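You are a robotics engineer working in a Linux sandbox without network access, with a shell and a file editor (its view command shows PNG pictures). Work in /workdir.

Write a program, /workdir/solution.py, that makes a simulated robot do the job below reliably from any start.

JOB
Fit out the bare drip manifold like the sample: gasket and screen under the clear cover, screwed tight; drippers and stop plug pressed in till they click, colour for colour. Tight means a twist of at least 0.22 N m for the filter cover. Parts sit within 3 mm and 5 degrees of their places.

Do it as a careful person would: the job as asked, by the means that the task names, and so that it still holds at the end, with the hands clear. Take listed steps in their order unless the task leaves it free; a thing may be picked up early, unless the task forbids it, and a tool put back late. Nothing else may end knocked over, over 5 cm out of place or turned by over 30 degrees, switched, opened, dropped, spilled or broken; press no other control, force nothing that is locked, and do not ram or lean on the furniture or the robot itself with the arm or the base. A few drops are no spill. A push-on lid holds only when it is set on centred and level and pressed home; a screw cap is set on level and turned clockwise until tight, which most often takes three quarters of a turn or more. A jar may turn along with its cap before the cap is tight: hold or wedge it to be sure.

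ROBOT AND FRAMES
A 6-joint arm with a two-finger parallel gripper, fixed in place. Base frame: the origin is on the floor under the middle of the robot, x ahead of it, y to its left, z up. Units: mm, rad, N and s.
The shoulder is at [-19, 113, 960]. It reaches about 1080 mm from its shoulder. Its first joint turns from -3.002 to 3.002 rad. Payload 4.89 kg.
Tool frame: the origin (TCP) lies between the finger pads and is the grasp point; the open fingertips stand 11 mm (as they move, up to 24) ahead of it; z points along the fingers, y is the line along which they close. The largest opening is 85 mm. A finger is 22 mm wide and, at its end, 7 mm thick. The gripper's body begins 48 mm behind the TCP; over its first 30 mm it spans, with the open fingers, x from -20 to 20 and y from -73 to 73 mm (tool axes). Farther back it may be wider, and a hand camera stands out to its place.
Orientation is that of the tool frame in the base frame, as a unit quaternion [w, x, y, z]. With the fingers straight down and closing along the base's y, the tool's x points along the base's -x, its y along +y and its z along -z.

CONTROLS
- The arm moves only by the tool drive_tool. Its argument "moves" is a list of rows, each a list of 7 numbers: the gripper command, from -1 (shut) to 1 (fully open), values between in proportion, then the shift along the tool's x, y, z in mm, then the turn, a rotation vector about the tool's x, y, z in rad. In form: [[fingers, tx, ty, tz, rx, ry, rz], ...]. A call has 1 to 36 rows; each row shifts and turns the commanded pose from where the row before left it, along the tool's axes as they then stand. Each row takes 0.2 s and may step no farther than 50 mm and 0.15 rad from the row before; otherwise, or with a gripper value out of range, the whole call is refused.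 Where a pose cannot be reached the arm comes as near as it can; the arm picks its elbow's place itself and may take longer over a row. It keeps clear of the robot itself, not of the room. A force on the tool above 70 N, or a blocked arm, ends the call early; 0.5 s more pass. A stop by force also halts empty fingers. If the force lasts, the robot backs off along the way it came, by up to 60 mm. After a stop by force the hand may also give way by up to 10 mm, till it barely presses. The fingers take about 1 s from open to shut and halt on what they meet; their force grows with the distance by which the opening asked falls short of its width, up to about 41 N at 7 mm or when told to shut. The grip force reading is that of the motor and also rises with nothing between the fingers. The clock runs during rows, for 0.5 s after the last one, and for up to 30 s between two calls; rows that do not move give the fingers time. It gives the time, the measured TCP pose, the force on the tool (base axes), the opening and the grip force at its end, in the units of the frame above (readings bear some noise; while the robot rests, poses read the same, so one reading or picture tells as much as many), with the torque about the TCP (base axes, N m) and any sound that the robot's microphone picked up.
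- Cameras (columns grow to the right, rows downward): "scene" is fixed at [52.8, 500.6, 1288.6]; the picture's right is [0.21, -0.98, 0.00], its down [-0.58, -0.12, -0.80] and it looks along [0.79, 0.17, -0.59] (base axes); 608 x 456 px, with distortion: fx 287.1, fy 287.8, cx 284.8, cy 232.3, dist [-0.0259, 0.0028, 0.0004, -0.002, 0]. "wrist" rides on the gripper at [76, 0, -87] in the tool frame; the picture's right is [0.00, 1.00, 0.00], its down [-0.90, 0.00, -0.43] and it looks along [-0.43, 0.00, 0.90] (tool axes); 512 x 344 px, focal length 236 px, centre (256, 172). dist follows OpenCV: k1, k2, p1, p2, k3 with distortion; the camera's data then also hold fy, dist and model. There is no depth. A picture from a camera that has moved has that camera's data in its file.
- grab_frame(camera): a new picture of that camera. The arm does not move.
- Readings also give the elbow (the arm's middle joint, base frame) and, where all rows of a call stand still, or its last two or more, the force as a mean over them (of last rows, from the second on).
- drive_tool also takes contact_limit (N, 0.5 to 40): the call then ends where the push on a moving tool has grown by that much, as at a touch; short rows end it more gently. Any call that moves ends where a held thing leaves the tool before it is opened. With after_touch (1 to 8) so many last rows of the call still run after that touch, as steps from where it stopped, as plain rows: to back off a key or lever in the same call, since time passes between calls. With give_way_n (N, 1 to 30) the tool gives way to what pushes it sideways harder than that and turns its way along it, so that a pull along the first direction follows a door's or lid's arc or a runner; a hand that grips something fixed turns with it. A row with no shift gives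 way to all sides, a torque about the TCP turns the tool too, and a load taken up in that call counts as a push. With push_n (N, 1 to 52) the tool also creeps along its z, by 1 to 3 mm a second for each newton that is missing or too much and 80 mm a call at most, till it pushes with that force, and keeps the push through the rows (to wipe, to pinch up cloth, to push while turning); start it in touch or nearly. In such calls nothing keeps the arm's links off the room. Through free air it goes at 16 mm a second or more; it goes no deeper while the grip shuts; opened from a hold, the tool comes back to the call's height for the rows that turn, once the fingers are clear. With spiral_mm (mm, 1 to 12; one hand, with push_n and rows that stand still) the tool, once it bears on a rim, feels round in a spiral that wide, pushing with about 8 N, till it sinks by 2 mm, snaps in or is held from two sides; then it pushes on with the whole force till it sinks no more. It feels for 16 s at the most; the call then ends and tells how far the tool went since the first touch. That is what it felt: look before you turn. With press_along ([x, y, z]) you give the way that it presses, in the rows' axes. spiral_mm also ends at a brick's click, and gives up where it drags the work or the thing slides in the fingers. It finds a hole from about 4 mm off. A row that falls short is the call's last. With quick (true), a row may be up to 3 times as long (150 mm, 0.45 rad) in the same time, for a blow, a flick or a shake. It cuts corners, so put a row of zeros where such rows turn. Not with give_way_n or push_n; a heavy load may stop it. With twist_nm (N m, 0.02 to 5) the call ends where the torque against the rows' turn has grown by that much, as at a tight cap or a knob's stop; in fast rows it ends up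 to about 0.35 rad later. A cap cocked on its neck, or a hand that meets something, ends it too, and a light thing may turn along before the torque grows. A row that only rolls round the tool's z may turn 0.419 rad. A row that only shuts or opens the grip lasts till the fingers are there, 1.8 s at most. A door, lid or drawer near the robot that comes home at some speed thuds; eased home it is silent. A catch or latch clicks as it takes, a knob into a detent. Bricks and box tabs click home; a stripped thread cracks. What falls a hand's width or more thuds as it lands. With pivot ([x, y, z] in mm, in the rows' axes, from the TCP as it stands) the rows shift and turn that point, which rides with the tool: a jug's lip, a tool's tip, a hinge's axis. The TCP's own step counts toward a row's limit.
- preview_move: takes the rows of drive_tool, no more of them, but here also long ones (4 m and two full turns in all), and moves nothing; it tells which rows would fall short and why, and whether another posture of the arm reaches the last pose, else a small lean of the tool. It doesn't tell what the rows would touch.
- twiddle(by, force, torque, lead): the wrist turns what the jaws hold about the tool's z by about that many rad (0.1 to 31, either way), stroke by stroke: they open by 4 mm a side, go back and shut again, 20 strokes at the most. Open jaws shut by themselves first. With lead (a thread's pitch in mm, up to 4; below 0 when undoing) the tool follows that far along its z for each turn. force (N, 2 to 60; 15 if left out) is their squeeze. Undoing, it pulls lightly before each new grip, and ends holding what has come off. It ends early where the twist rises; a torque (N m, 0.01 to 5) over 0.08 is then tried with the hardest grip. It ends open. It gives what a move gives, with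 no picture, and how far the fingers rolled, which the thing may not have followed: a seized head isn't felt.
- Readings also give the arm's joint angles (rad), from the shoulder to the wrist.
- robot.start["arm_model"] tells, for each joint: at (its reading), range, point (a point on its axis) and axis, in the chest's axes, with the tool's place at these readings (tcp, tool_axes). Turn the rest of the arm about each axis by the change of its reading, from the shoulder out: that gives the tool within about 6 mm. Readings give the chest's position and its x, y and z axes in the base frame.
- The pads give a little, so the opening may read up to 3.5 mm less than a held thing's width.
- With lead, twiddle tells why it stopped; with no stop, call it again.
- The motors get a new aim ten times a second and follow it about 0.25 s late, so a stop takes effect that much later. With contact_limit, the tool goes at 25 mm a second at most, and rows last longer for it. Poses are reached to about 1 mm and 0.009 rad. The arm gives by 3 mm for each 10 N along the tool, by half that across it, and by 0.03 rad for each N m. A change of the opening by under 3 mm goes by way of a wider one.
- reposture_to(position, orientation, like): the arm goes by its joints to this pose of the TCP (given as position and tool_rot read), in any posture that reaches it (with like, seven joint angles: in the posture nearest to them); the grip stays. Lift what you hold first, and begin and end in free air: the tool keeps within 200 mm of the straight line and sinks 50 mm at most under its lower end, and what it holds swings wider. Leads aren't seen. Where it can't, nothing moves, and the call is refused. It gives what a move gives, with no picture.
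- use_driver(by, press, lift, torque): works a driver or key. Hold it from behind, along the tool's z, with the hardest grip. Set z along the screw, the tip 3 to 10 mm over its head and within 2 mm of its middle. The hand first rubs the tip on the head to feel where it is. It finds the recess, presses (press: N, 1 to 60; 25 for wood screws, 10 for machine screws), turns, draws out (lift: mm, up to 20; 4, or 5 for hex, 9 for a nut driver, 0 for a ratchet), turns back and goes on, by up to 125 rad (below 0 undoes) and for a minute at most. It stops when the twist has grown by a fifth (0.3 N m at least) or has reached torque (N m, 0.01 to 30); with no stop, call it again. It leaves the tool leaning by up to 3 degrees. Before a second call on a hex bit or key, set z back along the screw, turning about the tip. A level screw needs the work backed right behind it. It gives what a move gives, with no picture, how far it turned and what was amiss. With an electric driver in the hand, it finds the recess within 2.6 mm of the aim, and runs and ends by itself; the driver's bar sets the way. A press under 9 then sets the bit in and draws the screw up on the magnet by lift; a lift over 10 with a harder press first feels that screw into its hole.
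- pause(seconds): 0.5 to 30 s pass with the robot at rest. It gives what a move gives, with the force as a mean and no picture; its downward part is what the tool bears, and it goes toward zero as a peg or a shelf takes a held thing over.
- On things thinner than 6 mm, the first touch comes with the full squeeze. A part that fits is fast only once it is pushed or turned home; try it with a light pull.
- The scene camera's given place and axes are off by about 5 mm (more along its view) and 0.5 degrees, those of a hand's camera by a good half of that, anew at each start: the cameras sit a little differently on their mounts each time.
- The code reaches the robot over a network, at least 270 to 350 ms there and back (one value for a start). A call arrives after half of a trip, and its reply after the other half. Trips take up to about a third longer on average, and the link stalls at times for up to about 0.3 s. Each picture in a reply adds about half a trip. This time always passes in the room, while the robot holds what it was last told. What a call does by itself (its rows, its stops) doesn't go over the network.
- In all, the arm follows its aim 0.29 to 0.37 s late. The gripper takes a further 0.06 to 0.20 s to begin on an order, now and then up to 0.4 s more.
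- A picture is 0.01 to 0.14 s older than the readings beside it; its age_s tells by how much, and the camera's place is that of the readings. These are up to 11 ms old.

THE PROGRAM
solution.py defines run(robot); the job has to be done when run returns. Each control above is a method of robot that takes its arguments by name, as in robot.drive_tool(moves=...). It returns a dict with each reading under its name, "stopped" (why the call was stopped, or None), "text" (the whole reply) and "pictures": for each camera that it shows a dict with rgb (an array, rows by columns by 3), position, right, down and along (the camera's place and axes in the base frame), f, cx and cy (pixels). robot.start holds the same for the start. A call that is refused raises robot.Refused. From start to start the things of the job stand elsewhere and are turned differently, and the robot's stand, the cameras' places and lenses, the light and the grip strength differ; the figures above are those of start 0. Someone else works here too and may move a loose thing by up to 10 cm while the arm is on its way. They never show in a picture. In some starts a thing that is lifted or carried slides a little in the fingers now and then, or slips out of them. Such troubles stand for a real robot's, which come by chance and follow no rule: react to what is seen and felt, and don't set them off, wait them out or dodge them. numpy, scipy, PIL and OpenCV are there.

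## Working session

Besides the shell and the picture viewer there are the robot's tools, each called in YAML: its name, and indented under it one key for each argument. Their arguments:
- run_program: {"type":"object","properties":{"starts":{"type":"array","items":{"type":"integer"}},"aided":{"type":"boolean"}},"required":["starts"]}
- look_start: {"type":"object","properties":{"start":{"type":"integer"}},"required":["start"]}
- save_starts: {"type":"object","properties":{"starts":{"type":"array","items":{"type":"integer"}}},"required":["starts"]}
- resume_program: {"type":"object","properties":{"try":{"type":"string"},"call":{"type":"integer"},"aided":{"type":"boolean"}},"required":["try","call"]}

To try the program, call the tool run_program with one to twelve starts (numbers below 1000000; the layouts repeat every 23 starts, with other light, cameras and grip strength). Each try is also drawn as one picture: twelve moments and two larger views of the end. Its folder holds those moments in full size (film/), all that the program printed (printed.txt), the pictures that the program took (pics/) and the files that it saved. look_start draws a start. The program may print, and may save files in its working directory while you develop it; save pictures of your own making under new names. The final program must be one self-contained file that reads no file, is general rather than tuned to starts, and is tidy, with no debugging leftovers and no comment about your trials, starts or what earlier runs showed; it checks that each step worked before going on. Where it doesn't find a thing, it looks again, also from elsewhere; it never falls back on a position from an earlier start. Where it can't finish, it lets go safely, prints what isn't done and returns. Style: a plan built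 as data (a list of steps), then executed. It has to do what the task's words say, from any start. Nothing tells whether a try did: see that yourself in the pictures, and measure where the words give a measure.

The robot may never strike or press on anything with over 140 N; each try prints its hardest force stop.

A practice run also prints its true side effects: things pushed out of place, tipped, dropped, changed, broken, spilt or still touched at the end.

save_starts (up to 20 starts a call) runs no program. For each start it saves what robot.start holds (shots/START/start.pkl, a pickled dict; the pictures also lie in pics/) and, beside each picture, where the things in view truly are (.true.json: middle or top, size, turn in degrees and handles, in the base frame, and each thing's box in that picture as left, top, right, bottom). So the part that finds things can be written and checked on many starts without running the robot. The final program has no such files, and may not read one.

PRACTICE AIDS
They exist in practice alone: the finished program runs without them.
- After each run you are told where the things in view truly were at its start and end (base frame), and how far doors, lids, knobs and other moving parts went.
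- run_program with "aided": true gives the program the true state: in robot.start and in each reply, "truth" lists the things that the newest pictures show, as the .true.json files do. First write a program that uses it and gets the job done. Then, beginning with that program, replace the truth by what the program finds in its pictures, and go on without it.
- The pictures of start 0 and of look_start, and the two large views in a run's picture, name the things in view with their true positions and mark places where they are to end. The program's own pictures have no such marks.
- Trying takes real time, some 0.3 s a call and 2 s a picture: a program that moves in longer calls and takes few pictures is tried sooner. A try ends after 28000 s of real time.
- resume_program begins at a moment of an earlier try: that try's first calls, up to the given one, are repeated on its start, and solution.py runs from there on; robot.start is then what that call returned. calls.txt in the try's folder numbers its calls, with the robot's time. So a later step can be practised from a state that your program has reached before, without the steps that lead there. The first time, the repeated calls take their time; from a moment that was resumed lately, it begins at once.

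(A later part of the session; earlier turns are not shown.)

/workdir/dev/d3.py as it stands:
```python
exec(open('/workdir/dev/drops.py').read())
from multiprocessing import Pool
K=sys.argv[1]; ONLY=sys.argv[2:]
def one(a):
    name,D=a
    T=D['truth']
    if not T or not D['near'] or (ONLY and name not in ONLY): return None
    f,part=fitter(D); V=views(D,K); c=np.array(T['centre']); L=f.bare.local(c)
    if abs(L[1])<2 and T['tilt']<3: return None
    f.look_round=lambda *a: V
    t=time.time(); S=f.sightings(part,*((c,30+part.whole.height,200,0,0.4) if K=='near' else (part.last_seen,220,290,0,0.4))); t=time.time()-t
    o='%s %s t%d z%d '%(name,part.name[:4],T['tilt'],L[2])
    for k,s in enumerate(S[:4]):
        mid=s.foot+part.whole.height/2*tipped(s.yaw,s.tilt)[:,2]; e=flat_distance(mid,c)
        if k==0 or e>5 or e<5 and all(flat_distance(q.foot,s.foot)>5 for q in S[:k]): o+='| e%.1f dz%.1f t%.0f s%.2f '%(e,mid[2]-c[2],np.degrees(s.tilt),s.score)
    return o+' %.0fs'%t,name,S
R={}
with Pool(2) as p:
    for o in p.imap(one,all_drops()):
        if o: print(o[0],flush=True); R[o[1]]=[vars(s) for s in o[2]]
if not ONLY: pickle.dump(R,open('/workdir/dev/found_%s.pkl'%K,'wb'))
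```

```bash
cd /workdir && cat /tmp/bash_jobs.1000/62f229cf308b/stdout | tail -40; cat /tmp/bash_jobs.1000/62f229cf308b/stderr | tail; ls src src_v4 dev; wc -l src/p*.py solution.py; ps aux | grep python | head
```

```text
23.0 cove t25: s0.47 e67/-14 t112
24.3 drip t70: s0.45 e101/10 t67 | s0.43 e37/6 t73
28.5 drip t91: 
62 good; low 0.56:32.1scre 0.65:23.3drip 0.70:33.4drip 0.77:31.6drip 0.80:33.1drip 0.81:29.4drip 0.81:30.0scre 0.82:33.3drip
false 0.88:34.9stop 0.62:27.2cove 0.61:33.5stop 0.57:34.2cove 0.57:33.1drip 0.50:28.3drip 0.50:23.5stop 0.48:32.3drip
err mean [ 0.6 -0.2 -1.1] sd [0.3 0.9 2.7]
23.0 cove t25: s0.53 e289/-50 t90
24.3 drip t70: s0.48 e89/10 t106 | s0.48 e304/12 t42 | s0.45 e303/12 t138
25.0 drip t61: s0.73 e1/7 t156
28.0 scre t90: s0.89 e304/17 t44 | s0.86 e1/0 t91
28.5 drip t91: s0.49 e143/-5 t89 | s0.47 e137/-7 t88 | s0.44 e131/-1 t84
30.3 drip t91: 
32.1 scre t90: s0.56 e3/9 t71 | s0.52 e3/11 t113 | s0.50 e325/17 t133
32.6 stop t180: s1.10 e1/4 t0 | s1.04 e0/3 t158 | s0.66 e175/-1 t17
33.4 drip t91: s0.62 e3/10 t160
56 good; low 0.66:26.0cove 0.66:26.2drip 0.66:28.1cove 0.69:23.3drip 0.72:33.2drip 0.74:27.2cove 0.75:33.3drip 0.77:24.4drip
false 0.95:34.9stop 0.89:28.0scre 0.82:34.0gask 0.72:30.2drip 0.70:29.6stop 0.70:23.5stop 0.66:32.6stop 0.66:27.2cove
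err mean [ 0.7 -0.2 -0.1] sd [0.3 0.8 2.4]
dev:
aim.pkl
aimres.pkl
base.py
cal.pkl
calls.py
cand.pkl
cover.py
d1.py
d2.py
d3.py
d4.py
d5.py
d6.py
d7.py
d8.py
d9.py
drops.py
ed.py
ends.py
found_far.pkl
found_near.pkl
held.pkl
hyp_near.pkl
inhand.py
judge.py
lib.py
meas.py
meas2.py
meas3.py
meas4.py
mkaim.py
mkheld.py
mktop.py
mont.py
moves.py
names.py
o0.txt
o1.txt
o_far.txt
o_near.txt
shifts.py
show.py
sight.pkl
slides.py
slides2.py
slips.py
t1.py
t10.py
t11.py
t12.py
t13.py
t14.py
t15.py
t16.py
t17.py
t18.py
t19.py
t2.py
t20.py
t21.py
t22.py
t23.py
t24.py
t25.py
t26.py
t27.py
t28.py
t29.py
t3.py
t30.py
t31.py
t32.py
t33.py
t34.py
t35.py
t4.py
t5.py
t6.py
t7.py
t8.py
t9.py
t_scene.py
top.pkl
x17.npy

src:
p0_base.py
p1_cam.py
p2_fit.py
p3_parts.py
p4_arm.py
p5_job.py
t_collect.py
t_drops.py
t_log.py
t_scen.py
t_scen2.py
t_scen3.py
t_scen4.py
t_topple.py

src_v4:
p0_base.py
p1_cam.py
p2_fit.py
p3_parts.py
p4_arm.py
p5_job.py
solution_final_032.txt
t_collect.py
t_log.py
t_scen.py
t_scen2.py
t_scen3.py
t_scen4.py
t_topple.py
   126 src/p0_base.py
   112 src/p1_cam.py
   249 src/p2_fit.py
   352 src/p3_parts.py
   128 src/p4_arm.py
   736 src/p5_job.py
  1703 solution.py
  3406 total
agent     8753  0.0  0.0   4320  2572 ?        S    03:14   0:00 grep python
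```

```bash
cd /workdir && cat src/p1_*.py src/p2_*.py
```

```text
# ---------------------------------------------------------------- pictures

class View:
    """A picture and its camera. mount is the shift and the turn that correct the camera's given place."""

    def __init__(self, picture, mount=None, opening=None):
        self.rgb = np.asarray(picture["rgb"], np.float32)
        self.size = np.array(self.rgb.shape[1::-1])
        left, _, right = np.linalg.svd(np.array([picture[k] for k in ("right", "down", "along")]).T)
        self.given_axes, self.given_place = left @ right, np.array(picture["position"], float)
        self.focal = np.array([picture["f"], picture.get("fy", picture["f"])])
        self.centre = np.array([picture["cx"], picture["cy"]]) - 0.5
        self.distortion = picture.get("dist")
        self.hidden = np.zeros(self.rgb.shape[:2], bool) if opening is None else self.finger_mask(opening)
        self.correct(np.zeros(6) if mount is None else mount)
        self.grain = cache(lambda: edge_grain(self.rgb))

    def correct(self, mount):
        self.place = self.given_place + self.given_axes @ mount[:3]
        self.axes = self.given_axes @ turned(mount[3:])

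    def finger_mask(self, opening):
        mask = np.zeros(self.rgb.shape[:2], np.uint8)
        gap, top = 0.95 * opening - 8, np.interp(opening, [16, 51, 85], [176, 180, 192])
        for side in (-1, 1):
            outline = [(gap, top), (gap + 42, top), (gap + 95, 245), (gap + 190, 285), (260, 300), (260, 400),
                       (0, 400), (0, 318), (gap + 22, 318), (gap + 22, 275), (gap, 250)]
            cv2.fillPoly(mask, [np.int32([(self.centre[0] + side * u, v) for u, v in outline])], 1)
        return mask.astype(bool)

    def hide(self, points):
        """Leaves out the part of the picture that a solid with these corners fills."""
        mask = np.zeros(self.rgb.shape[:2], np.uint8)
        cv2.fillConvexPoly(mask, cv2.convexHull(np.int32(np.clip(self.project(points), -2000, 2000))), 1)
        self.hidden |= ndimage.binary_dilation(mask, iterations=4)

    def project(self, points):
        local = (points - self.place) @ self.axes
        xy = local[..., :2] / np.maximum(local[..., 2:], 1e-3)
        if self.distortion is not None:
            r2 = np.minimum((xy ** 2).sum(-1, keepdims=True), 4.0)
            xy = xy * (1 + self.distortion[0] * r2 + self.distortion[1] * r2 ** 2)
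        return xy * self.focal + self.centre

    def on_plane(self, pixels, z):
        xy = (pixels - self.centre) / self.focal
        rays = np.concatenate([xy, np.ones_like(xy[..., :1])], -1) @ self.axes.T
        return self.place + rays * (z - self.place[2]) / rays[..., 2:]

    def shows(self, pixels, margin=2):
        inside = ((pixels >= margin) & (pixels < self.size - 1 - margin)).all(-1)
        index = np.where(inside[..., None], pixels, 0).astype(int)
        return inside & ~self.hidden[index[..., 1], index[..., 0]]

    def sample(self, pixels, image=None):
        image = self.rgb if image is None else image
        grid = np.clip(pixels, -10, 5000).astype(np.float32).reshape(-1, 2)
        count = len(grid)
        grid = np.resize(grid, (count // 256 + 1, 256, 2))
        values = cv2.remap(image, grid, None, cv2.INTER_LINEAR, borderMode=cv2.BORDER_REPLICATE)
        return values.reshape(-1, *image.shape[2:])[:count].reshape(*pixels.shape[:-1], *image.shape[2:])

    def colours(self, points):
        """The colours that the picture has at these places, and whether it shows them."""
        pixels = self.project(points)
        return self.sample(pixels), self.shows(pixels)


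def edge_grain(rgb):
    """The direction of the edge at each pixel as the cosine and sine of twice its normal's angle; 0 where plain."""
    smooth = cv2.GaussianBlur(np.sqrt(rgb + 8), (0, 0), 0.7)
    gx, gy = (cv2.Sobel(smooth, -1, *order, scale=1 / 8) for order in ((1, 0), (0, 1)))
    energy = (gx * gx + gy * gy).sum(-1) + 0.3 ** 2
    return np.stack([(gx * gx - gy * gy).sum(-1) / energy, 2 * (gx * gy).sum(-1) / energy], -1)


def level_grid(centre, half, step, z):
    """A square of points at height z."""
    ticks = np.arange(-half, half + step / 2, step)
    x, y = np.meshgrid(centre[0] + ticks, centre[1] + ticks)
    return np.stack([x, y, np.full_like(x, z)], -1)


def hue_saturation_value(rgb):
    hsv = cv2.cvtColor(np.asarray(rgb, np.float32).reshape(-1, 1, 3), cv2.COLOR_RGB2HSV)
    return np.moveaxis(hsv.reshape(np.shape(rgb)), -1, 0)


def is_wood(rgb):
    hue, saturation, value = hue_saturation_value(rgb)
    return (hue > 14) & (hue < 46) & (saturation > 0.42) & (value > 70)


def peaks(score, spacing, count):
    """Indices of the highest local maxima, the best first."""
    found = np.argwhere((score == ndimage.maximum_filter(score, spacing)) & (score > 0))
    return [tuple(i) for i in found[np.argsort(-score[tuple(found.T)])[:count]]]


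def likely_spots(view, hand):
    """Dark patches on wood within reach, as the fixed camera shows them; those near the hand come first."""
    grid = level_grid((0, 0), 1200, 8, USUAL_TABLE + 15)
    rgb, shown = view.colours(grid)
    wood = is_wood(rgb) & shown
    dark = shown & ~wood & (rgb.max(-1) < 0.55 * np.median(rgb[wood].max(-1) if wood.any() else 200))
    share = lambda mask, mm: ndimage.gaussian_filter(mask.astype(float), mm / 8)
    score = np.minimum(share(dark, 60), 0.4) * share(wood, 130) / (share(shown, 130) + 0.1)
    score *= np.abs(flat_distance(grid, SHOULDER) - 750) < 200
    score *= np.exp(-wrap(np.arctan2(grid[..., 1], grid[..., 0]) - bearing(hand)) ** 2 / 2)
    return [grid[i] for i in peaks(score, 31, 3)]


# ---------------------------------------------------------------- outlines and their fit to pictures

def segment(a, b, count):
    """Points along a line, and its tangents there."""
    a, b = np.array(a, float), np.array(b, float)
    return a + (np.arange(count)[:, None] + 0.5) / count * (b - a), np.tile(unit(b - a), (count, 1))


def joined(curves):
    return tuple(np.vstack(arrays) for arrays in zip(*curves))


def behind(points, eye, drums):
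    """Which points are hidden from eye by drums (radius, bottom, top) that stand round the frame's z."""
    rays, hidden = eye - points, np.zeros(len(points), bool)
    nearest = -(points[:, :2] * rays[:, :2]).sum(1) / ((rays[:, :2] ** 2).sum(1) + 1e-9)
    for radius, bottom, top in drums:
        ends = (np.array([[bottom + 0.3], [top - 0.3]]) - points[:, 2]) / (rays[:, 2] + 1e-9)
        first, last = np.sort(np.clip(ends, 0, 1), axis=0)
        passing = points + np.clip(nearest, first, last)[:, None] * rays
        hidden |= (last > first) & (np.hypot(passing[:, 0], passing[:, 1]) < radius - 0.3)
    return hidden


def edges_near(view, points, tangents, reach):
    """The picture's edges within reach pixels of an outline: their pixels, normals and whether there is one."""
    pixels = view.project(points)
    along = view.project(points + 0.1 * tangents) - pixels
    along /= np.linalg.norm(along, axis=1, keepdims=True) + 1e-9
    normals = along[:, ::-1] * [1, -1]
    steps = np.arange(-reach - 1.5, reach + 1.6, 0.25)
    profile = np.mean([view.sample(pixels[:, None] + steps[:, None] * normals[:, None] + k * along[:, None])
                       for k in (-0.7, 0, 0.7)], axis=0)
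    slope = np.linalg.norm(ndimage.gaussian_filter1d(profile, 2, axis=1, order=1), axis=2) * 4
    clear = slope > 2.0 + 0.025 * profile.mean(2)
    crest = clear & (slope >= np.roll(slope, 1, 1)) & (slope > np.roll(slope, -1, 1)) & (np.abs(steps) <= reach)
    best = (crest * np.sqrt(slope) * np.exp(-(steps / reach) ** 2)).argmax(1)
    before, top, after = (slope[np.arange(len(best)), best + k] for k in (-1, 0, 1))
    offset = steps[best] + 0.125 * (after - before) / np.maximum(2 * top - before - after, 1e-6)
    return pixels + offset[:, None] * normals, normals, crest.any(1) & view.shows(pixels)


def seen_outline(view, outline, origin, axes):
    """What the view can show of a thing's outline, in the thing's own frame."""
    points, tangents = outline((view.place - origin) @ axes)
    shown = view.shows(view.project(origin + points @ axes.T))
    return points[shown], tangents[shown]


def fit_outline(views, outline, pose, start, stiffness, reaches=(3.5, 2.0, 1.5)):
    """Varies x till the outline at pose(x) lies on the pictures' edges; also gives the share of it that does.

    stiffness holds each number of x to its start, in pixels for each of its units.
    """
    x = start = np.array(start, float)
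    stiffness = np.asarray(stiffness, float)
    for reach in reaches:
        (origin, axes), matches, total = pose(x), [], 0
        for view in views:
            points, tangents = seen_outline(view, outline, origin, axes)
            if len(points):
                pixels, normals, found = edges_near(view, origin + points @ axes.T, tangents @ axes.T, reach)
                matches.append((view, points[found], pixels[found], normals[found]))
                total += len(points)
        if not matches:
            return x, 0.0

        def misses(y):
            origin, axes = pose(y)
            return np.concatenate([((view.project(origin + points @ axes.T) - pixels) * normals).sum(1)
                                   for view, points, pixels, normals in matches])

        x = least_squares(lambda y: np.r_[misses(y), (y - start) * stiffness], x, loss="cauchy",
                          f_scale=0.25 * reach, x_scale="jac", max_nfev=12).x
    return x, (np.abs(misses(x)) < 0.8).sum() / max(total, 20)


def edge_agreement(views, outline, origin, axes, shifts):
    """For each shift, how well the pictures' edges run along the outline; 1 at best."""
    score, count = np.zeros(len(shifts)), 0
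    for view in views:
        points, tangents = seen_outline(view, outline, origin, axes)
        points, tangents = origin + points @ axes.T, tangents @ axes.T
        along = view.project(points + 0.1 * tangents) - view.project(points)
        angle = 2 * np.arctan2(along[:, 1], along[:, 0]) + np.pi
        pixels = view.project(points + shifts[:, None])
        grain = view.sample(pixels, view.grain())
        score += ((grain[..., 0] * np.cos(angle) + grain[..., 1] * np.sin(angle)) * view.shows(pixels)).sum(1)
        count += len(points)
    return score / max(count, 20)


def ring_score(views, grid, radii):
    """For each point of a level grid, how well edges run round it at these radii in all views; 1 at best."""
    step = grid[0, 1, 0] - grid[0, 0, 0]
    total, count = 0.0, 0.0
    for view in views:
        rgb, shown = view.colours(grid)
        shown = ndimage.binary_erosion(shown, iterations=2)
        total, count = total + edge_grain(rgb) * shown[..., None], count + shown
    total /= np.maximum(count, min(len(views), 2))[..., None]
    ring = level_grid((0, 0), step * np.ceil(max(radii) / step + 2), step, 0.0)
    weight = sum(np.exp(-((np.hypot(ring[..., 0], ring[..., 1]) - radius) / step) ** 2) for radius in radii)
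    angle = 2 * np.arctan2(ring[..., 1], ring[..., 0])
    return sum(cv2.filter2D(total[..., k], -1, weight * wave(angle) / weight.sum())
               for k, wave in enumerate((np.cos, np.sin)))


# ---------------------------------------------------------------- the manifolds in pictures

def manifold_outline(eye, fitted=()):
    """The edges of a manifold that show from eye, in its frame; fitted lists the shapes on it and their feet."""
    (near, far), wide, bar = BASE_SPAN, BASE_HALF_WIDTH, BAR_HALF_WIDTH
    curves = [circle([along, 0, DECK], PORT_RADIUS, 14) for along in PORTS]
    curves += [circle([0, 0, z], r) for r, z in ((BORE_RADIUS, NECK_TOP), (NECK_RADIUS, NECK_TOP), (HOUSING_RADIUS, DECK))]
    curves += [segment([35, v, DECK], [BAR_END, v, DECK], 22) for v in (-bar, bar)]
    curves += [segment([BAR_END, -bar, DECK], [BAR_END, bar, DECK], 8)]
    for v in (-wide, wide):
        z = BASE_TOP * ((eye[1] - v) * v < 0)
        curves.append(segment([near, v, z], [far, v, z], 30))
    for u in (near, far):
        z = BASE_TOP * ((eye[0] - u) * u < 0)
        curves.append(segment([u, -wide, z], [u, wide, z], 12))
    for shape, foot in fitted:
        points, tangents = shape.outline(eye - foot)
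        curves.append((points + foot, tangents))
    points, tangents = joined(curves)
    hidden = behind(points, eye, [(HOUSING_RADIUS, 0, DECK), (NECK_RADIUS, 0, NECK_TOP)])
    for shape, foot in fitted:
        hidden |= behind(points - foot, eye - foot, shape.drums + shape.blurred)
    for z in (14.0, 23.0, DECK - 1):
        u, v, _ = (points + (eye - points) * (z - points[:, 2:]) / (eye[2] - points[:, 2:])).T
        hidden |= (np.abs(v) < bar + 1) & (u > 0) & (u < far + 1) & (points[:, 2] < z)
    return points[~hidden], tangents[~hidden]


def fit_manifold(views, frame, fitted=(), pivot=90.0, yaw_stiffness=3.0):
    """The manifold's place near the given one, and the share of its outline that the pictures bear out."""
    def placed(x):
        return Frame(at_height(x[:2], frame.origin[2]) - pivot * heading(x[2]), x[2])

    x, share = fit_outline(views, partial(manifold_outline, fitted=fitted), lambda x: placed(x).pose,
                           [*frame.at(pivot)[:2], frame.yaw], [0.05, 0.05, yaw_stiffness])
    return placed(x), share


def off_by_whole_ports(views, frame, fitted, leeway):
    """Whether the pictures bear the manifold out better further along its row: all ports look alike."""
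    def agreement(along):
        return edge_agreement(views, partial(manifold_outline, fitted=fitted), frame.at(along), frame.pose[1], NO_SHIFT)[0]

    return any(agreement(side * along) > agreement(0.0) + leeway for along in PORTS[1:5] - PORTS[0] for side in (-1, 1))


def dark_bars(view, table):
    """The middles of long dark things that lie on wood."""
    grid = level_grid(view.on_plane(view.centre, table), 700, 5, table + 15)
    rgb, shown = view.colours(grid)
    wood = is_wood(rgb) & shown
    if wood.mean() < 0.005:
        return []
    dark = shown & ~is_wood(rgb) & (rgb.max(-1) < 0.65 * np.median(rgb[wood].max(-1)))
    patch = level_grid((0, 0), 170, 5, 0.0)
    score = 0.0
    for yaw in np.radians(np.arange(0, 180, 12)):
        u, v, _ = np.abs(np.moveaxis(Frame(np.zeros(3), yaw).local(patch), -1, 0))
        inside, around = (u < 120) & (v < 30), (u < 155) & (v < 62) & ((u > 132) | (v > 42))
        share = lambda mask, area: (cv2.filter2D(np.float32(mask), -1, area / area.sum()) /
                                    np.maximum(cv2.filter2D(np.float32(shown), -1, area / area.sum()), 0.7))
        score = np.maximum(score, share(dark, inside) ** 2 * np.minimum(share(wood, around), 0.6))
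    return [grid[i] for i in peaks(score - 0.12, 41, 2)]


def holes(view, around, z):
    """The middles of port-sized dark spots at height z."""
    grid = level_grid(around, 230, 0.8, z)
    rgb, shown = view.colours(grid)
    light = cv2.GaussianBlur(np.log(rgb.mean(-1) + 12), (0, 0), 1.6)
    rim = np.round(circle(np.zeros(3), 7.5, 12)[0][:, :2]).astype(int)
    depth = np.min([np.roll(light, step, (0, 1)) for step in rim], axis=0) - light
    return np.reshape([grid[i] for i in peaks((depth - 0.15) * shown, 11, 60)], (-1, 3))


def rows_of_seven(points, slack):
    """Yields the indices of seven points that are lined up like ports, in both directions."""
    if len(points) < len(PORTS):
        return
    tree, length = cKDTree(points[:, :2]), PORTS[-1] - PORTS[0]
    for first, last in np.argwhere(np.abs(flat_distance(points[:, None], points) - length) < slack * length):
        off, index = tree.query(np.linspace(points[first, :2], points[last, :2], len(PORTS)))
        if off.max() < 2.5:
            yield index


def frame_of_row(points, table):
    yaw = bearing(points[-1] - points[0])
    return Frame(at_height(points.mean(0) - PORTS.mean() * heading(yaw), table), yaw)


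def right_way_round(views, frame):
    """How much darker it is round the filter than beyond the last port."""
    def dark_share(along):
        dark = []
        for view in views:
            rgb, shown = view.colours(frame.at(*np.meshgrid(along, np.linspace(-28, 28, 9)), BASE_TOP))
            dark += list((~is_wood(rgb) & (rgb.max(-1) < 150))[shown])
        return np.mean(dark) if len(dark) > 10 else 0.5

    return dark_share(np.linspace(-28, 30, 9)) - dark_share(np.linspace(228, 285, 9))


def find_bare_manifold(view, around, table):
    """The manifold with seven empty ports; their spacing in the picture tells its height."""
    points, fits = holes(view, around, table + DECK), []
    for index in rows_of_seven(points, 0.12):
        row = points[index]
        row = view.place + (row - view.place) * (PORTS[-1] - PORTS[0]) / flat_distance(row[0], row[-1])
        fits.append(fit_manifold([view], frame_of_row(row, row[0, 2] - DECK)))
    frame, share = max(fits, key=lambda fit: fit[1] + right_way_round([view], fit[0]), default=(None, 0.0))
    return frame if share > 0.5 else None


def calibrate(views, frame):
    """The camera's true mount and the manifold's true place, from several views of it."""
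    found = [(view, find_bare_manifold(view, frame.at(100), frame.origin[2])) for view in views]
    found = [(view, own) for view, own in found if own and flat_distance(own.origin, frame.origin) < 22]
    if len(found) < 4:
        raise Setback("too few views show the bare manifold")
    marks = ([0, 0, 0, PORTS[0], PORTS[-1], 200, 200], [-30, 0, 30, 0, 0, -30, 30], [11, 49, 11, 34, 34, 11, 11])
    seen = [(view, view.project(own.at(*marks))) for view, own in found]
    stiffness = [0.05] * 3 + [25] * 3 + [0.001] * 4

    def placed(x):
        for view, _ in seen:
            view.correct(x[:6])
        return Frame(x[6:9], x[9])

    def misses(x):
        points = placed(x).at(*marks)
        return np.concatenate([(view.project(points) - pixels).ravel() for view, pixels in seen])

    start = np.r_[np.zeros(6), frame.origin, frame.yaw]
    x = least_squares(lambda x: np.r_[misses(x), (x - start) * stiffness], start, loss="soft_l1", x_scale="jac").x
    x, share = fit_outline([view for view, _ in seen], manifold_outline, lambda x: placed(x).pose, x, stiffness)
    if share < 0.5:
        raise Setback("the views of the manifold do not agree")
    return x[:6], Frame(x[6:9], x[9])
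```

```bash
cd /workdir && (OMP_NUM_THREADS=1 nohup python dev/d3.py near > dev/o_near.txt 2>&1 &) ; cat src/p0_*.py src/p3_*.py
```

```text
"""Fits out a bare drip manifold like the sample beside it.

Units are mm, rad and N; places are in the robot's base frame.
"""
from dataclasses import dataclass, replace
from functools import cache, partial
from itertools import product

import cv2
import numpy as np
from scipy import ndimage
from scipy.optimize import least_squares
from scipy.spatial import cKDTree
from scipy.spatial.transform import Rotation

UP, UPRIGHT, NO_SHIFT, QUARTER = np.array([0.0, 0.0, 1.0]), np.eye(3), np.zeros((1, 3)), np.pi / 2

# The manifold: heights over the table, lengths from the filter's axis along the row of ports.
USUAL_TABLE = 740.0
PORTS = 56.0 + 24.0 * np.arange(7)
PORT_RADIUS, DECK = 3.3, 33.8
BORE_RADIUS, NECK_RADIUS, NECK_TOP, HOUSING_RADIUS = 11.25, 18.0, 49.0, 27.7
BASE_SPAN, BASE_HALF_WIDTH, BASE_TOP = (-33.5, 213.3), 34.7, 11.0
BAR_END, BAR_HALF_WIDTH, INLET_END, INLET_TOP = 211.8, 13.0, 42.0, 30.0
THREAD_PITCH, TIGHTENING_TORQUE = 2.0, 0.3  # the torque is in N m; 0.22 counts as tight

# The wooden stands: half their length, half their width and their height. The rest's ridge is left out.
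HOLDER, HOLDER_HOLES, GASKET_REST = (124.0, 18.0, 14.0), 36.0 * np.arange(-3, 4), (32.0, 32.0, 8.0)

# The hand's camera, in the tool frame.
CAMERA_AT = np.array([76.0, 0.0, -87.0])
CAMERA_AXES = np.array([[0.0, 1.0, 0.0], [-0.9023, 0.0, -0.4311], [-0.4311, 0.0, 0.9023]]).T
LINE_OF_SIGHT = np.array([-0.267, 0.0, 0.964])  # through the part of the picture that the fingers never hide

# The arm.
SHOULDER = np.array([60.0, 0.0, 960.0])
TOOL_LENGTH, WRIST_OFFSET, WRIST_LINK, JOINT_RADIUS = 242.0, 134.0, 100.0, 65.0
LONGEST_STRETCH, ROLL_LIMIT = 806.0, 3.0
WIDE_OPEN = 85.0
LOWEST_PITCH, HIGHEST_PITCH = np.radians([-30, 60])  # these keep the camera and the wrist off the table
HEADROOM = 112.0  # over the table: clear of all that stands round the work

# Where the camera looks for loose parts: along the bare manifold and to its left.
SWEEP = ((-110, -70), (90, -90), (290, -60), (270, 140), (90, 170), (-70, 270), (-110, 130))
MOST_VAIN_SEARCHES = 3  # in one step


class Setback(Exception):
    """A step has not worked; it may be tried afresh."""


class Lost(Setback):
    """A search of the whole work area has not found a part."""


# ---------------------------------------------------------------- geometry

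def unit(v):
    return v / np.linalg.norm(v, axis=-1, keepdims=True)


def dot(a, b):
    return (a * b).sum(-1)


def heading(yaw):
    return np.stack([np.cos(yaw), np.sin(yaw), np.zeros_like(yaw)], -1)


def bearing(v):
    return np.arctan2(v[..., 1], v[..., 0])


def wrap(angle):
    return (angle + np.pi) % (2 * np.pi) - np.pi


def turned(rotvec):
    return Rotation.from_rotvec(rotvec).as_matrix()


def flat_distance(a, b):
    return np.linalg.norm((np.asarray(a)[..., :2] - np.asarray(b)[..., :2]), axis=-1)


def at_height(point, z):
    return np.array([point[0], point[1], z])


def tool_axes(yaw, pitch):
    """Fingers down, the camera behind them as seen along yaw; pitch lifts the camera over the fingers."""
    c, s, cp, sp = np.cos(yaw), np.sin(yaw), np.cos(pitch), np.sin(pitch)
    return np.array([[-c * cp, -s, -c * sp], [-s * cp, c, -s * sp], [sp, 0.0, -cp]])


def tipped(yaw, tilt):
    """The axes of a part that is tipped by tilt, its foot toward yaw."""
    return turned(-tilt * heading(yaw + QUARTER))


def yaw_and_pitch(axes):
    return np.arctan2(-axes[0, 1], axes[1, 1]), np.arctan2(axes[2, 0], -axes[2, 2])


def circle(centre, radius, count=32):
    """Points round a level circle, and its tangents there."""
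    angles = np.arange(count) * 2 * np.pi / count
    outward = np.c_[np.cos(angles), np.sin(angles), np.zeros(count)]
    return centre + radius * outward, np.cross(UP, outward)


@dataclass
class Frame:
    """Where a long thing stands; for a manifold, the foot of its filter's axis and the way to its ports."""
    origin: np.ndarray
    yaw: float

    @property
    def pose(self):
        return self.origin, np.array([heading(self.yaw), heading(self.yaw + QUARTER), UP]).T

    def at(self, along, left=0.0, up=0.0):
        return self.origin + np.stack(np.broadcast_arrays(along, left, up), -1) @ self.pose[1].T

    def local(self, points):
        return (points - self.origin) @ self.pose[1]


# ---------------------------------------------------------------- the parts

@dataclass(frozen=True)
class Shape:
    """A round part. Heights count from its foot; drums are (radius, bottom, top), rims (radius, height)."""
    drums: tuple
    rims: tuple = ()
    blurred: tuple = ()  # drums that hide what is behind them but have no sharp outline
    clear: tuple = ()  # drums that can be seen through
    coloured: int = 1  # so many of the first drums have the part's colour
    tilts: tuple = (0.0,)  # at which it can rest on a level surface

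    solids = property(lambda self: self.drums + self.blurred + self.clear)
    radius = property(lambda self: self.drums[0][0])
    height = property(lambda self: max(top for _, _, top in self.solids))
    face = property(lambda self: self.drums[0][2])  # the height of the face that shows its colour
    middle = property(lambda self: np.mean(self.drums[0][1:]))  # and the height of that drum's middle
    trunk = property(lambda self: [z for radius, *ends in self.drums if radius > 0.8 * self.radius for z in ends])

    def outline(self, eye):
        """The edges that show from eye, in the part's frame."""
        curves, off_axis = [], max(np.hypot(*eye[:2]), 1e-6)
        for radius, bottom, top in self.drums:
            for z, open_to_view in ((bottom, eye[2] < bottom), (top, eye[2] > top)):
                points, tangents = circle([0, 0, z], radius, int(16 + radius))
                facing = open_to_view | (points[:, :2] @ eye[:2] > radius ** 2)
                curves.append((points[facing], tangents[facing]))
            if off_axis > radius + 0.2 * abs(eye[2]):
                for side in (-1, 1):
                    foot = radius * heading(bearing(eye) + side * np.arccos(radius / off_axis))
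                    curves.append(segment(foot + bottom * UP, foot + top * UP, int(1 + (top - bottom) / 4)))
        curves += [circle([0, 0, z], radius, int(16 + radius)) for radius, z in self.rims if (eye[2] > z) == (z > 0)]
        points, tangents = joined(curves)
        hidden = behind(points, eye, self.drums + self.blurred)
        return points[~hidden], tangents[~hidden]

    def skin(self, eye, drums):
        """Points on these of its drums that face eye, in the part's frame."""
        points = [np.zeros((0, 3))]
        for radius, bottom, top in drums:
            for z in np.linspace(bottom + 1.5, top - 1.5, 3):
                side = circle(z * UP, radius, 16)[0]
                points.append(side[dot(side * [1, 1, 0], unit(eye - side)) > 0.5 * radius])
            points += [circle(z * UP, radius - 1.5, 12)[0] for z, out in ((bottom, -1), (top, 1))
                       if out * unit(eye - z * UP)[2] > 0.4]
        points = np.vstack(points)
        return points[~behind(points, eye, self.drums)]

    def surface(self, foot):
        return np.vstack([circle(foot + z * UP, radius, 16)[0] for radius, *ends in self.solids for z in ends])


@dataclass(frozen=True)
class Kind:
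    """What the eye and the hand have to know of a part. Its foot's heights count from the table."""
    shape: Shape
    face_edges: tuple  # radii
    face_middle: float  # the radius at which its colour is read
    stands: tuple  # heights of its foot when it is loose
    entry: float  # the height of its foot when it meets the manifold
    landing: float  # the height of its foot when the hand can let go
    seat: float  # the height of its foot when it is home
    fingertips: float  # how far over its foot the fingers end
    waist: float  # how far from its foot it is gripped when it has toppled
    width: float  # the opening that reads when it is held
    opening: float  # the opening that goes round it

    def foot_in_hand(self, pitch):
        """Where its foot is in the tool frame when it is held upright with the tool at this pitch."""
        lowest_corner = np.array([-11.0 * np.sign(pitch), 0.0, fingertip(self.width)])
        aside = np.sign(pitch) * (11 * np.cos(pitch) - min(10 * abs(np.tan(pitch)), 3.0))
        return lowest_corner + np.array([-aside, 0.0, -self.fingertips]) @ tool_axes(0.0, pitch)


GASKET = Kind(Shape(((25.5, 0, 4),), rims=((18.75, 4),)), (18.75, 25.5), 22.0,
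              stands=(12, 0), entry=NECK_TOP, landing=37.0, seat=34.0, fingertips=-2.0, waist=2.0, width=50.9, opening=66.0)
SCREEN = Kind(Shape(((10.5, 0, 58),), rims=((7.85, 58), (7.85, 0))), (7.85, 10.5), 9.2,
              stands=(0,), entry=NECK_TOP, landing=34.0, seat=34.0, fingertips=38.0, waist=36.0, width=20.0, opening=38.0)
COVER = Kind(Shape(((24.3, 0, 14),), rims=((18.5, 14),), clear=((22.0, 14, 60),)), (18.5, 24.3), 21.5,
             stands=(0,), entry=NECK_TOP, landing=43.0, seat=38.0, fingertips=33.0, waist=36.0, width=43.6, opening=64.0)
PRESS_IN = Kind(Shape(((7.7, 10, 24),), blurred=((3.0, 24, 36), (3.0, 0, 10))), (7.7,), 5.3,
                stands=(0, 4), entry=DECK, landing=24.0, seat=24.0, fingertips=12.5, waist=17.0, width=15.5, opening=28.0)

WHOLE_SCREEN = Shape(((10.5, 50, 58), (10.5, 0, 8), (10.2, 8, 50)), SCREEN.shape.rims, coloured=2, tilts=(0.0, QUARTER))
WHOLE_COVER = Shape(((24.3, 0, 14), (22.0, 14, 60)), ((18.5, 0),), tilts=(0.0, QUARTER, np.pi))
WHOLE_DRIPPER = Shape(((7.7, 10, 24), (2.9, 0, 10), (2.4, 24, 36)), coloured=2, tilts=(0.0, QUARTER))
WHOLE_PLUG = Shape(WHOLE_DRIPPER.drums[:2], coloured=2, tilts=(0.0, QUARTER, np.pi))


def shade(rgb):
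    """A colour as a point: its hue and saturation in the unit disc, and a little of its brightness."""
    hue, saturation, value = hue_saturation_value(rgb)
    return np.stack([saturation * np.cos(np.radians(hue)), saturation * np.sin(np.radians(hue)), value / 600], -1)


ORANGE, LIGHT_BLUE, DARK_GREY = shade([225, 115, 65]), shade([95, 150, 162]), shade([98, 100, 106])


@dataclass(eq=False)
class Part:
    name: str
    kind: Kind
    along: float  # where it belongs on the manifold
    shade: np.ndarray
    whole: Shape  # as it shows when it has toppled
    foot: np.ndarray = None  # where it stands, while it is loose and that is known
    yaw: float = 0.0
    tilt: float = 0.0  # a quarter turn when it lies, half a turn when it stands on its head
    last_seen: np.ndarray = None
    set_downs: int = 0  # since it last left the hand by chance
    fitted: bool = False

    axes = property(lambda self: tipped(self.yaw, self.tilt))
    seat = property(lambda self: np.array([self.along, 0.0, self.kind.seat]))
    points = property(lambda self: self.foot + self.whole.surface(np.zeros(3)) @ self.axes.T)

    def rest_height(self, tilt):
        """How high its foot is over the table when it rests on it at this tilt."""
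        return -(self.whole.surface(np.zeros(3)) @ tipped(0.0, tilt)[2]).min()


def ring_colour(views, centre, radius):
    """The colour that the views mostly show round a level circle."""
    points, colours = circle(centre, radius, 16)[0], []
    for view in views:
        rgb, shown = view.colours(points)
        if shown.mean() > 0.6:
            colours.append(np.median(rgb[shown], axis=0))
    return np.median(colours, axis=0) if colours else np.zeros(3)


def shade_at(views, kind, foot):
    return shade(ring_colour(views, foot + kind.shape.face * UP, kind.face_middle))


def ring_candidates(views, around, half, z, radii, count):
    grid = level_grid(around, half, 1.2, z)
    return np.reshape([grid[i] for i in peaks(ring_score(views, grid, radii) - 0.2, 9, count)], (-1, 3))


def fit_upright(views, kind, foot, rise_stiffness=0.05):
    """The foot of an upright part near the given place, and the share of its outline that the pictures bear out."""
    return fit_outline(views, kind.shape.outline, lambda x: (x, UPRIGHT), foot, [0.05, 0.05, rise_stiffness])


def colour_agreement(view, part, foot, axes, shifts):
    """For each shift, how much of the part's face, and of a short part's side, shows the part's colour; 1 at best."""
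    shape, eye = part.kind.shape, (view.place - foot) @ axes
    radius, bottom, top = shape.drums[0]
    points = [circle(top * UP, max(radius - 1.2, part.kind.face_middle), 16)[0]] if eye[2] > top else []
    for z in (bottom + 1, top - 1) if top - bottom < 20 else (top - 1,):
        side = circle(z * UP, radius, 32)[0]
        points.append(side[side[:, :2] @ unit(eye[:2]) > 0.55 * radius])
    rgb, shown = view.colours(foot + np.vstack(points) @ axes.T + shifts[:, None])
    return (np.exp(-((shade(rgb) - part.shade) ** 2).sum(-1) / 0.3 ** 2) * shown).mean(1)


def fit_near(view, part, foot, shifts):
    """The foot of an upright part that lies off the given place by about one of the shifts, and the share borne out."""
    outline = part.kind.shape.outline
    score = edge_agreement([view], outline, foot, UPRIGHT, shifts) - 0.005 * np.linalg.norm(shifts, axis=1)
    score += (part.kind is not COVER) * colour_agreement(view, part, foot, UPRIGHT, shifts)
    return fit_outline([view], outline, lambda x: (x, UPRIGHT), foot + shifts[score.argmax()], [0.3, 0.3, 20], (2.0, 1.5))


def roundness(views, kind, foot):
    """How well edges run round the face of an upright part at this place; 1 at best."""
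    score = ring_score(views, level_grid(foot, 36, 1.2, foot[2] + kind.shape.face), kind.face_edges)
    return score[29:32, 29:32].max()


def standing_parts(views, kind, around, half, table):
    """Yields the foot of all that stands like a loose part of this kind, and how sure that is."""
    levels = [np.mean(kind.stands)] if np.ptp(kind.stands) < 5 else kind.stands
    faces = [ring_candidates(views, around, half, table + level + kind.shape.face, kind.face_edges,
                             36 if kind is PRESS_IN else 6) for level in levels]
    for face in np.vstack(faces):
        foot, share = fit_upright(views, kind, face - kind.shape.face * UP)
        stand = min(kind.stands, key=lambda height: abs(table + height - foot[2]))
        if share > 0.45 and abs(table + stand - foot[2]) < 3.5:
            foot, share = fit_upright(views, kind, at_height(foot, table + stand), rise_stiffness=20)
            sureness = (share + roundness(views, kind, foot)) / 2
            if sureness > 0.55:
                yield foot, sureness


# ---------------------------------------------------------------- parts that may have toppled

def likeness(rgb, part):
    return np.exp(-((shade(rgb) - part.shade) ** 2).sum(-1) / 0.3 ** 2)


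class Ground:
    """What a part may come to rest on: heights on a level grid."""

    def __init__(self, grid, heights):
        self.points, self.step = grid + heights[..., None] * UP, grid[0, 1, 0] - grid[0, 0, 0]

    def gap(self, points):
        """How far a body with these points is over the ground."""
        x, y, _ = np.moveaxis((points - self.points[0, 0]) / self.step, -1, 0)
        return (points[..., 2] - ndimage.map_coordinates(self.points[..., 2], [y, x], order=0, mode="nearest")).min(-1)


def colour_patches(views, part, grid):
    """The places on a grid over the ground at which all views tend to show the part's colour, and not the ground's."""
    scores = []
    for tilt in part.whole.tilts:
        height = part.rest_height(tilt) + np.cos(tilt) * part.whole.middle + 4
        total, count = -1.0, 0.45
        for rgb, shown in (view.colours(grid + height * UP) for view in views):
            off = shade(rgb) - shade(cv2.medianBlur(np.uint8(rgb), 41))
            total += np.log(likeness(rgb, part) * np.minimum(np.linalg.norm(off, axis=-1) / 0.15, 1) + 0.1) * shown
            count += shown
        scores.append(ndimage.gaussian_filter(np.exp(total / count), part.whole.radius / 5))
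    return [grid[i] for i in peaks(np.max(scores, axis=0) - 0.17, 13, 40)]


def colouring(views, part, foot, axes, shifts):
    """For each shift, how well the views show the part's colour where it has it at this pose, and there alone."""
    shape, sums = part.whole, np.zeros((2, 2, len(shifts)))
    for view in views:
        for total, drums in zip(sums, (shape.drums[:shape.coloured], shape.drums[shape.coloured:])):
            points = shape.skin((view.place - foot) @ axes, drums)
            if len(points):
                rgb, shown = view.colours(foot + points @ axes.T + shifts[:, None])
                total += (likeness(rgb, part) * shown).sum(1), shown.sum(1)
    own, other = sums[:, 0] / (sums[:, 1] + 5)
    return own - 0.5 * other


def pose_scores(views, part, foot, axes, shifts=NO_SHIFT):
    """For each shift, how well the views bear out the part at this pose; about 1 at best."""
    return edge_agreement(views, part.whole.outline, foot, axes, shifts) + 0.5 * colouring(views, part, foot, axes, shifts)


@dataclass
class Sighting:
    foot: np.ndarray
    yaw: float
    tilt: float
    score: float


def fit_pose(views, part, ground, middle, yaw, tilt):
    """The part's pose near the given one, by the pictures' edges; if it leans, its height and its tilt vary too."""
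    shape, leans = part.whole, tilt not in part.whole.tilts

    def pose(x):
        axes = tipped(yaw + x[3], tilt + leans * x[4])
        return middle + x[:3] * [1, 1, leans] - shape.middle * axes[:, 2], axes

    x, _ = fit_outline(views, shape.outline, pose, np.zeros(5), [0.1, 0.1, 0.5, 2, 3], (2.5, 1.5))
    foot, axes = pose(x)
    score = pose_scores(views, part, foot, axes)[0]
    if leans:
        gaps = ground.gap(shape.surface(np.zeros(3)) @ axes.T + level_grid(foot, 1, 1, foot[2])[..., None, :])
        score -= 0.04 + 0.08 * max(gaps.min() - 2, -gaps.max() - 2, 0) + (np.sin(tilt + x[4]) < 0.17)
    return Sighting(foot, yaw + x[3], tilt + leans * x[4], score)


def resting_pose(views, part, near, ground):
    """The pose that the views bear out best, of those in which the part stands, lies or leans near a place."""
    shape, sightings = part.whole, []
    spots = level_grid(near, shape.radius / 2 + shape.height / 10, max(shape.radius / 12, 1.0), 0.0).reshape(-1, 3)
    uneven = np.ptp(ground.gap(level_grid(near, shape.height, 2.0, 0.0)[..., None, :])) > 1
    leaning = [tilt for tilt in QUARTER * np.arange(1, 8) / 4 if uneven and tilt < max(shape.tilts) + QUARTER]
    for tilt in {*shape.tilts, *leaning}:
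        guesses = []
        for yaw in np.linspace(0, 2 * np.pi, int(1 + 23.5 * np.sin(tilt)), endpoint=False):
            axes = tipped(yaw, tilt)
            middles = spots - ground.gap(spots[:, None] + shape.surface(-shape.middle * UP) @ axes.T)[:, None] * UP
            score = pose_scores(views, part, middles[0] - shape.middle * axes[:, 2], axes, middles - middles[0])
            guesses.append((score.max(), middles[score.argmax()], yaw))
        for _, middle, yaw in sorted(guesses, key=lambda guess: -guess[0])[:5 if tilt == QUARTER else 1]:
            sightings.append(fit_pose(views, part, ground, middle, yaw, tilt))
    return max(sightings, key=lambda sighting: sighting.score)


# ---------------------------------------------------------------- room for the hand

def clutter_heights(views, grid):
    """Where the table is, and how high things may stand on it: as high as no view shows its wood through them."""
    def counts(z):
        looks = [view.colours(grid + z * UP) for view in views]
        return sum(is_wood(rgb) & shown for rgb, shown in looks), sum(shown for _, shown in looks)

    wood, shown = counts(0)
    sure = ndimage.binary_opening((wood >= 2) & (wood > 0.6 * shown), iterations=2)
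    table, heights = np.zeros(wood.shape, np.uint8), np.zeros(wood.shape)
    if sure.any():
        cv2.fillConvexPoly(table, cv2.convexHull(np.int32(np.argwhere(sure)[:, ::-1])), 1)
    table = (table > 0) & (shown > 0)
    covered = ndimage.binary_opening(table & (wood == 0), iterations=4)
    covered = ndimage.distance_transform_edt(~covered) < 9
    for z in range(10, 100, 10):
        wood, shown = counts(z)
        heights[ndimage.binary_opening(covered & (shown > 0) & (wood == 0), iterations=2)] = z + 5
    return table, heights


def holder_outline(_eye):
    """The edges of the top of the drippers' holder, in its frame."""
    long, wide, top = HOLDER
    return joined([segment([-long, v, top], [long, v, top], 30) for v in (-wide, wide)]
                  + [segment([u, -wide, top], [u, wide, top], 10) for u in (-long, long)]
                  + [circle([along, 0, top], PORT_RADIUS, 6) for along in HOLDER_HOLES])


def find_holder(views, hole):
    """Where the holder stands, given the point of the table under one of its holes."""
    guesses = []
    for yaw in np.radians(np.arange(0, 180, 0.5)):
        shifts = np.outer(HOLDER_HOLES, heading(yaw))
        score = edge_agreement(views, holder_outline, *Frame(hole, yaw).pose, shifts)
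        guesses.append((score.max(), Frame(hole + shifts[score.argmax()], yaw)))
    return max(guesses, key=lambda guess: guess[0])[1]


def block_heights(grid, frame, size):
    return size[2] * (np.abs(frame.local(grid)[..., :2]) < size[:2]).all(-1)


def assembly_heights(grid, frame, shapes):
    """The heights of a manifold and of the shapes that stand at the given feet in its frame."""
    local = frame.local(grid)
    u, v = local[..., 0], local[..., 1]
    layers = [BASE_TOP * ((u > BASE_SPAN[0]) & (u < BASE_SPAN[1]) & (np.abs(v) < BASE_HALF_WIDTH)),
              DECK * ((u > 0) & (u < BAR_END) & (np.abs(v) < BAR_HALF_WIDTH)),
              DECK * (np.hypot(u, v) < HOUSING_RADIUS), NECK_TOP * (np.hypot(u, v) < NECK_RADIUS),
              INLET_TOP * ((np.abs(u) < 6) & (v > 0) & (v < INLET_END))]
    for shape, foot in shapes:
        spread = flat_distance(local, foot)
        layers += [(foot[2] + top) * (spread < radius) for radius, _, top in shape.solids]
    return np.max(layers, axis=0)


class Relief:
    """Heights on a level grid, and how near points come to them."""

    def __init__(self, grid, heights):
        self.corner, self.step = grid[0, 0], grid[0, 1, 0] - grid[0, 0, 0]
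        distance = lambda mask: np.minimum(cv2.distanceTransform(np.uint8(mask), cv2.DIST_L2, 5), 100)
        self.gaps = self.step * np.stack([distance(heights <= z) - distance(heights > z) for z in range(0, 112, 2)])

    def crowding(self, points):
        """Next to 0 where the points stay clear, 1 where one touches, more the deeper it goes."""
        x, y, z = np.moveaxis((points - self.corner) / [self.step, self.step, 2], -1, 0)
        gap = ndimage.map_coordinates(self.gaps, [np.floor(z), y, x], order=1, mode="nearest").min(-1) - 1
        return np.exp(-np.maximum(gap, 0) / 4) - np.minimum(gap, 0) / 3
```

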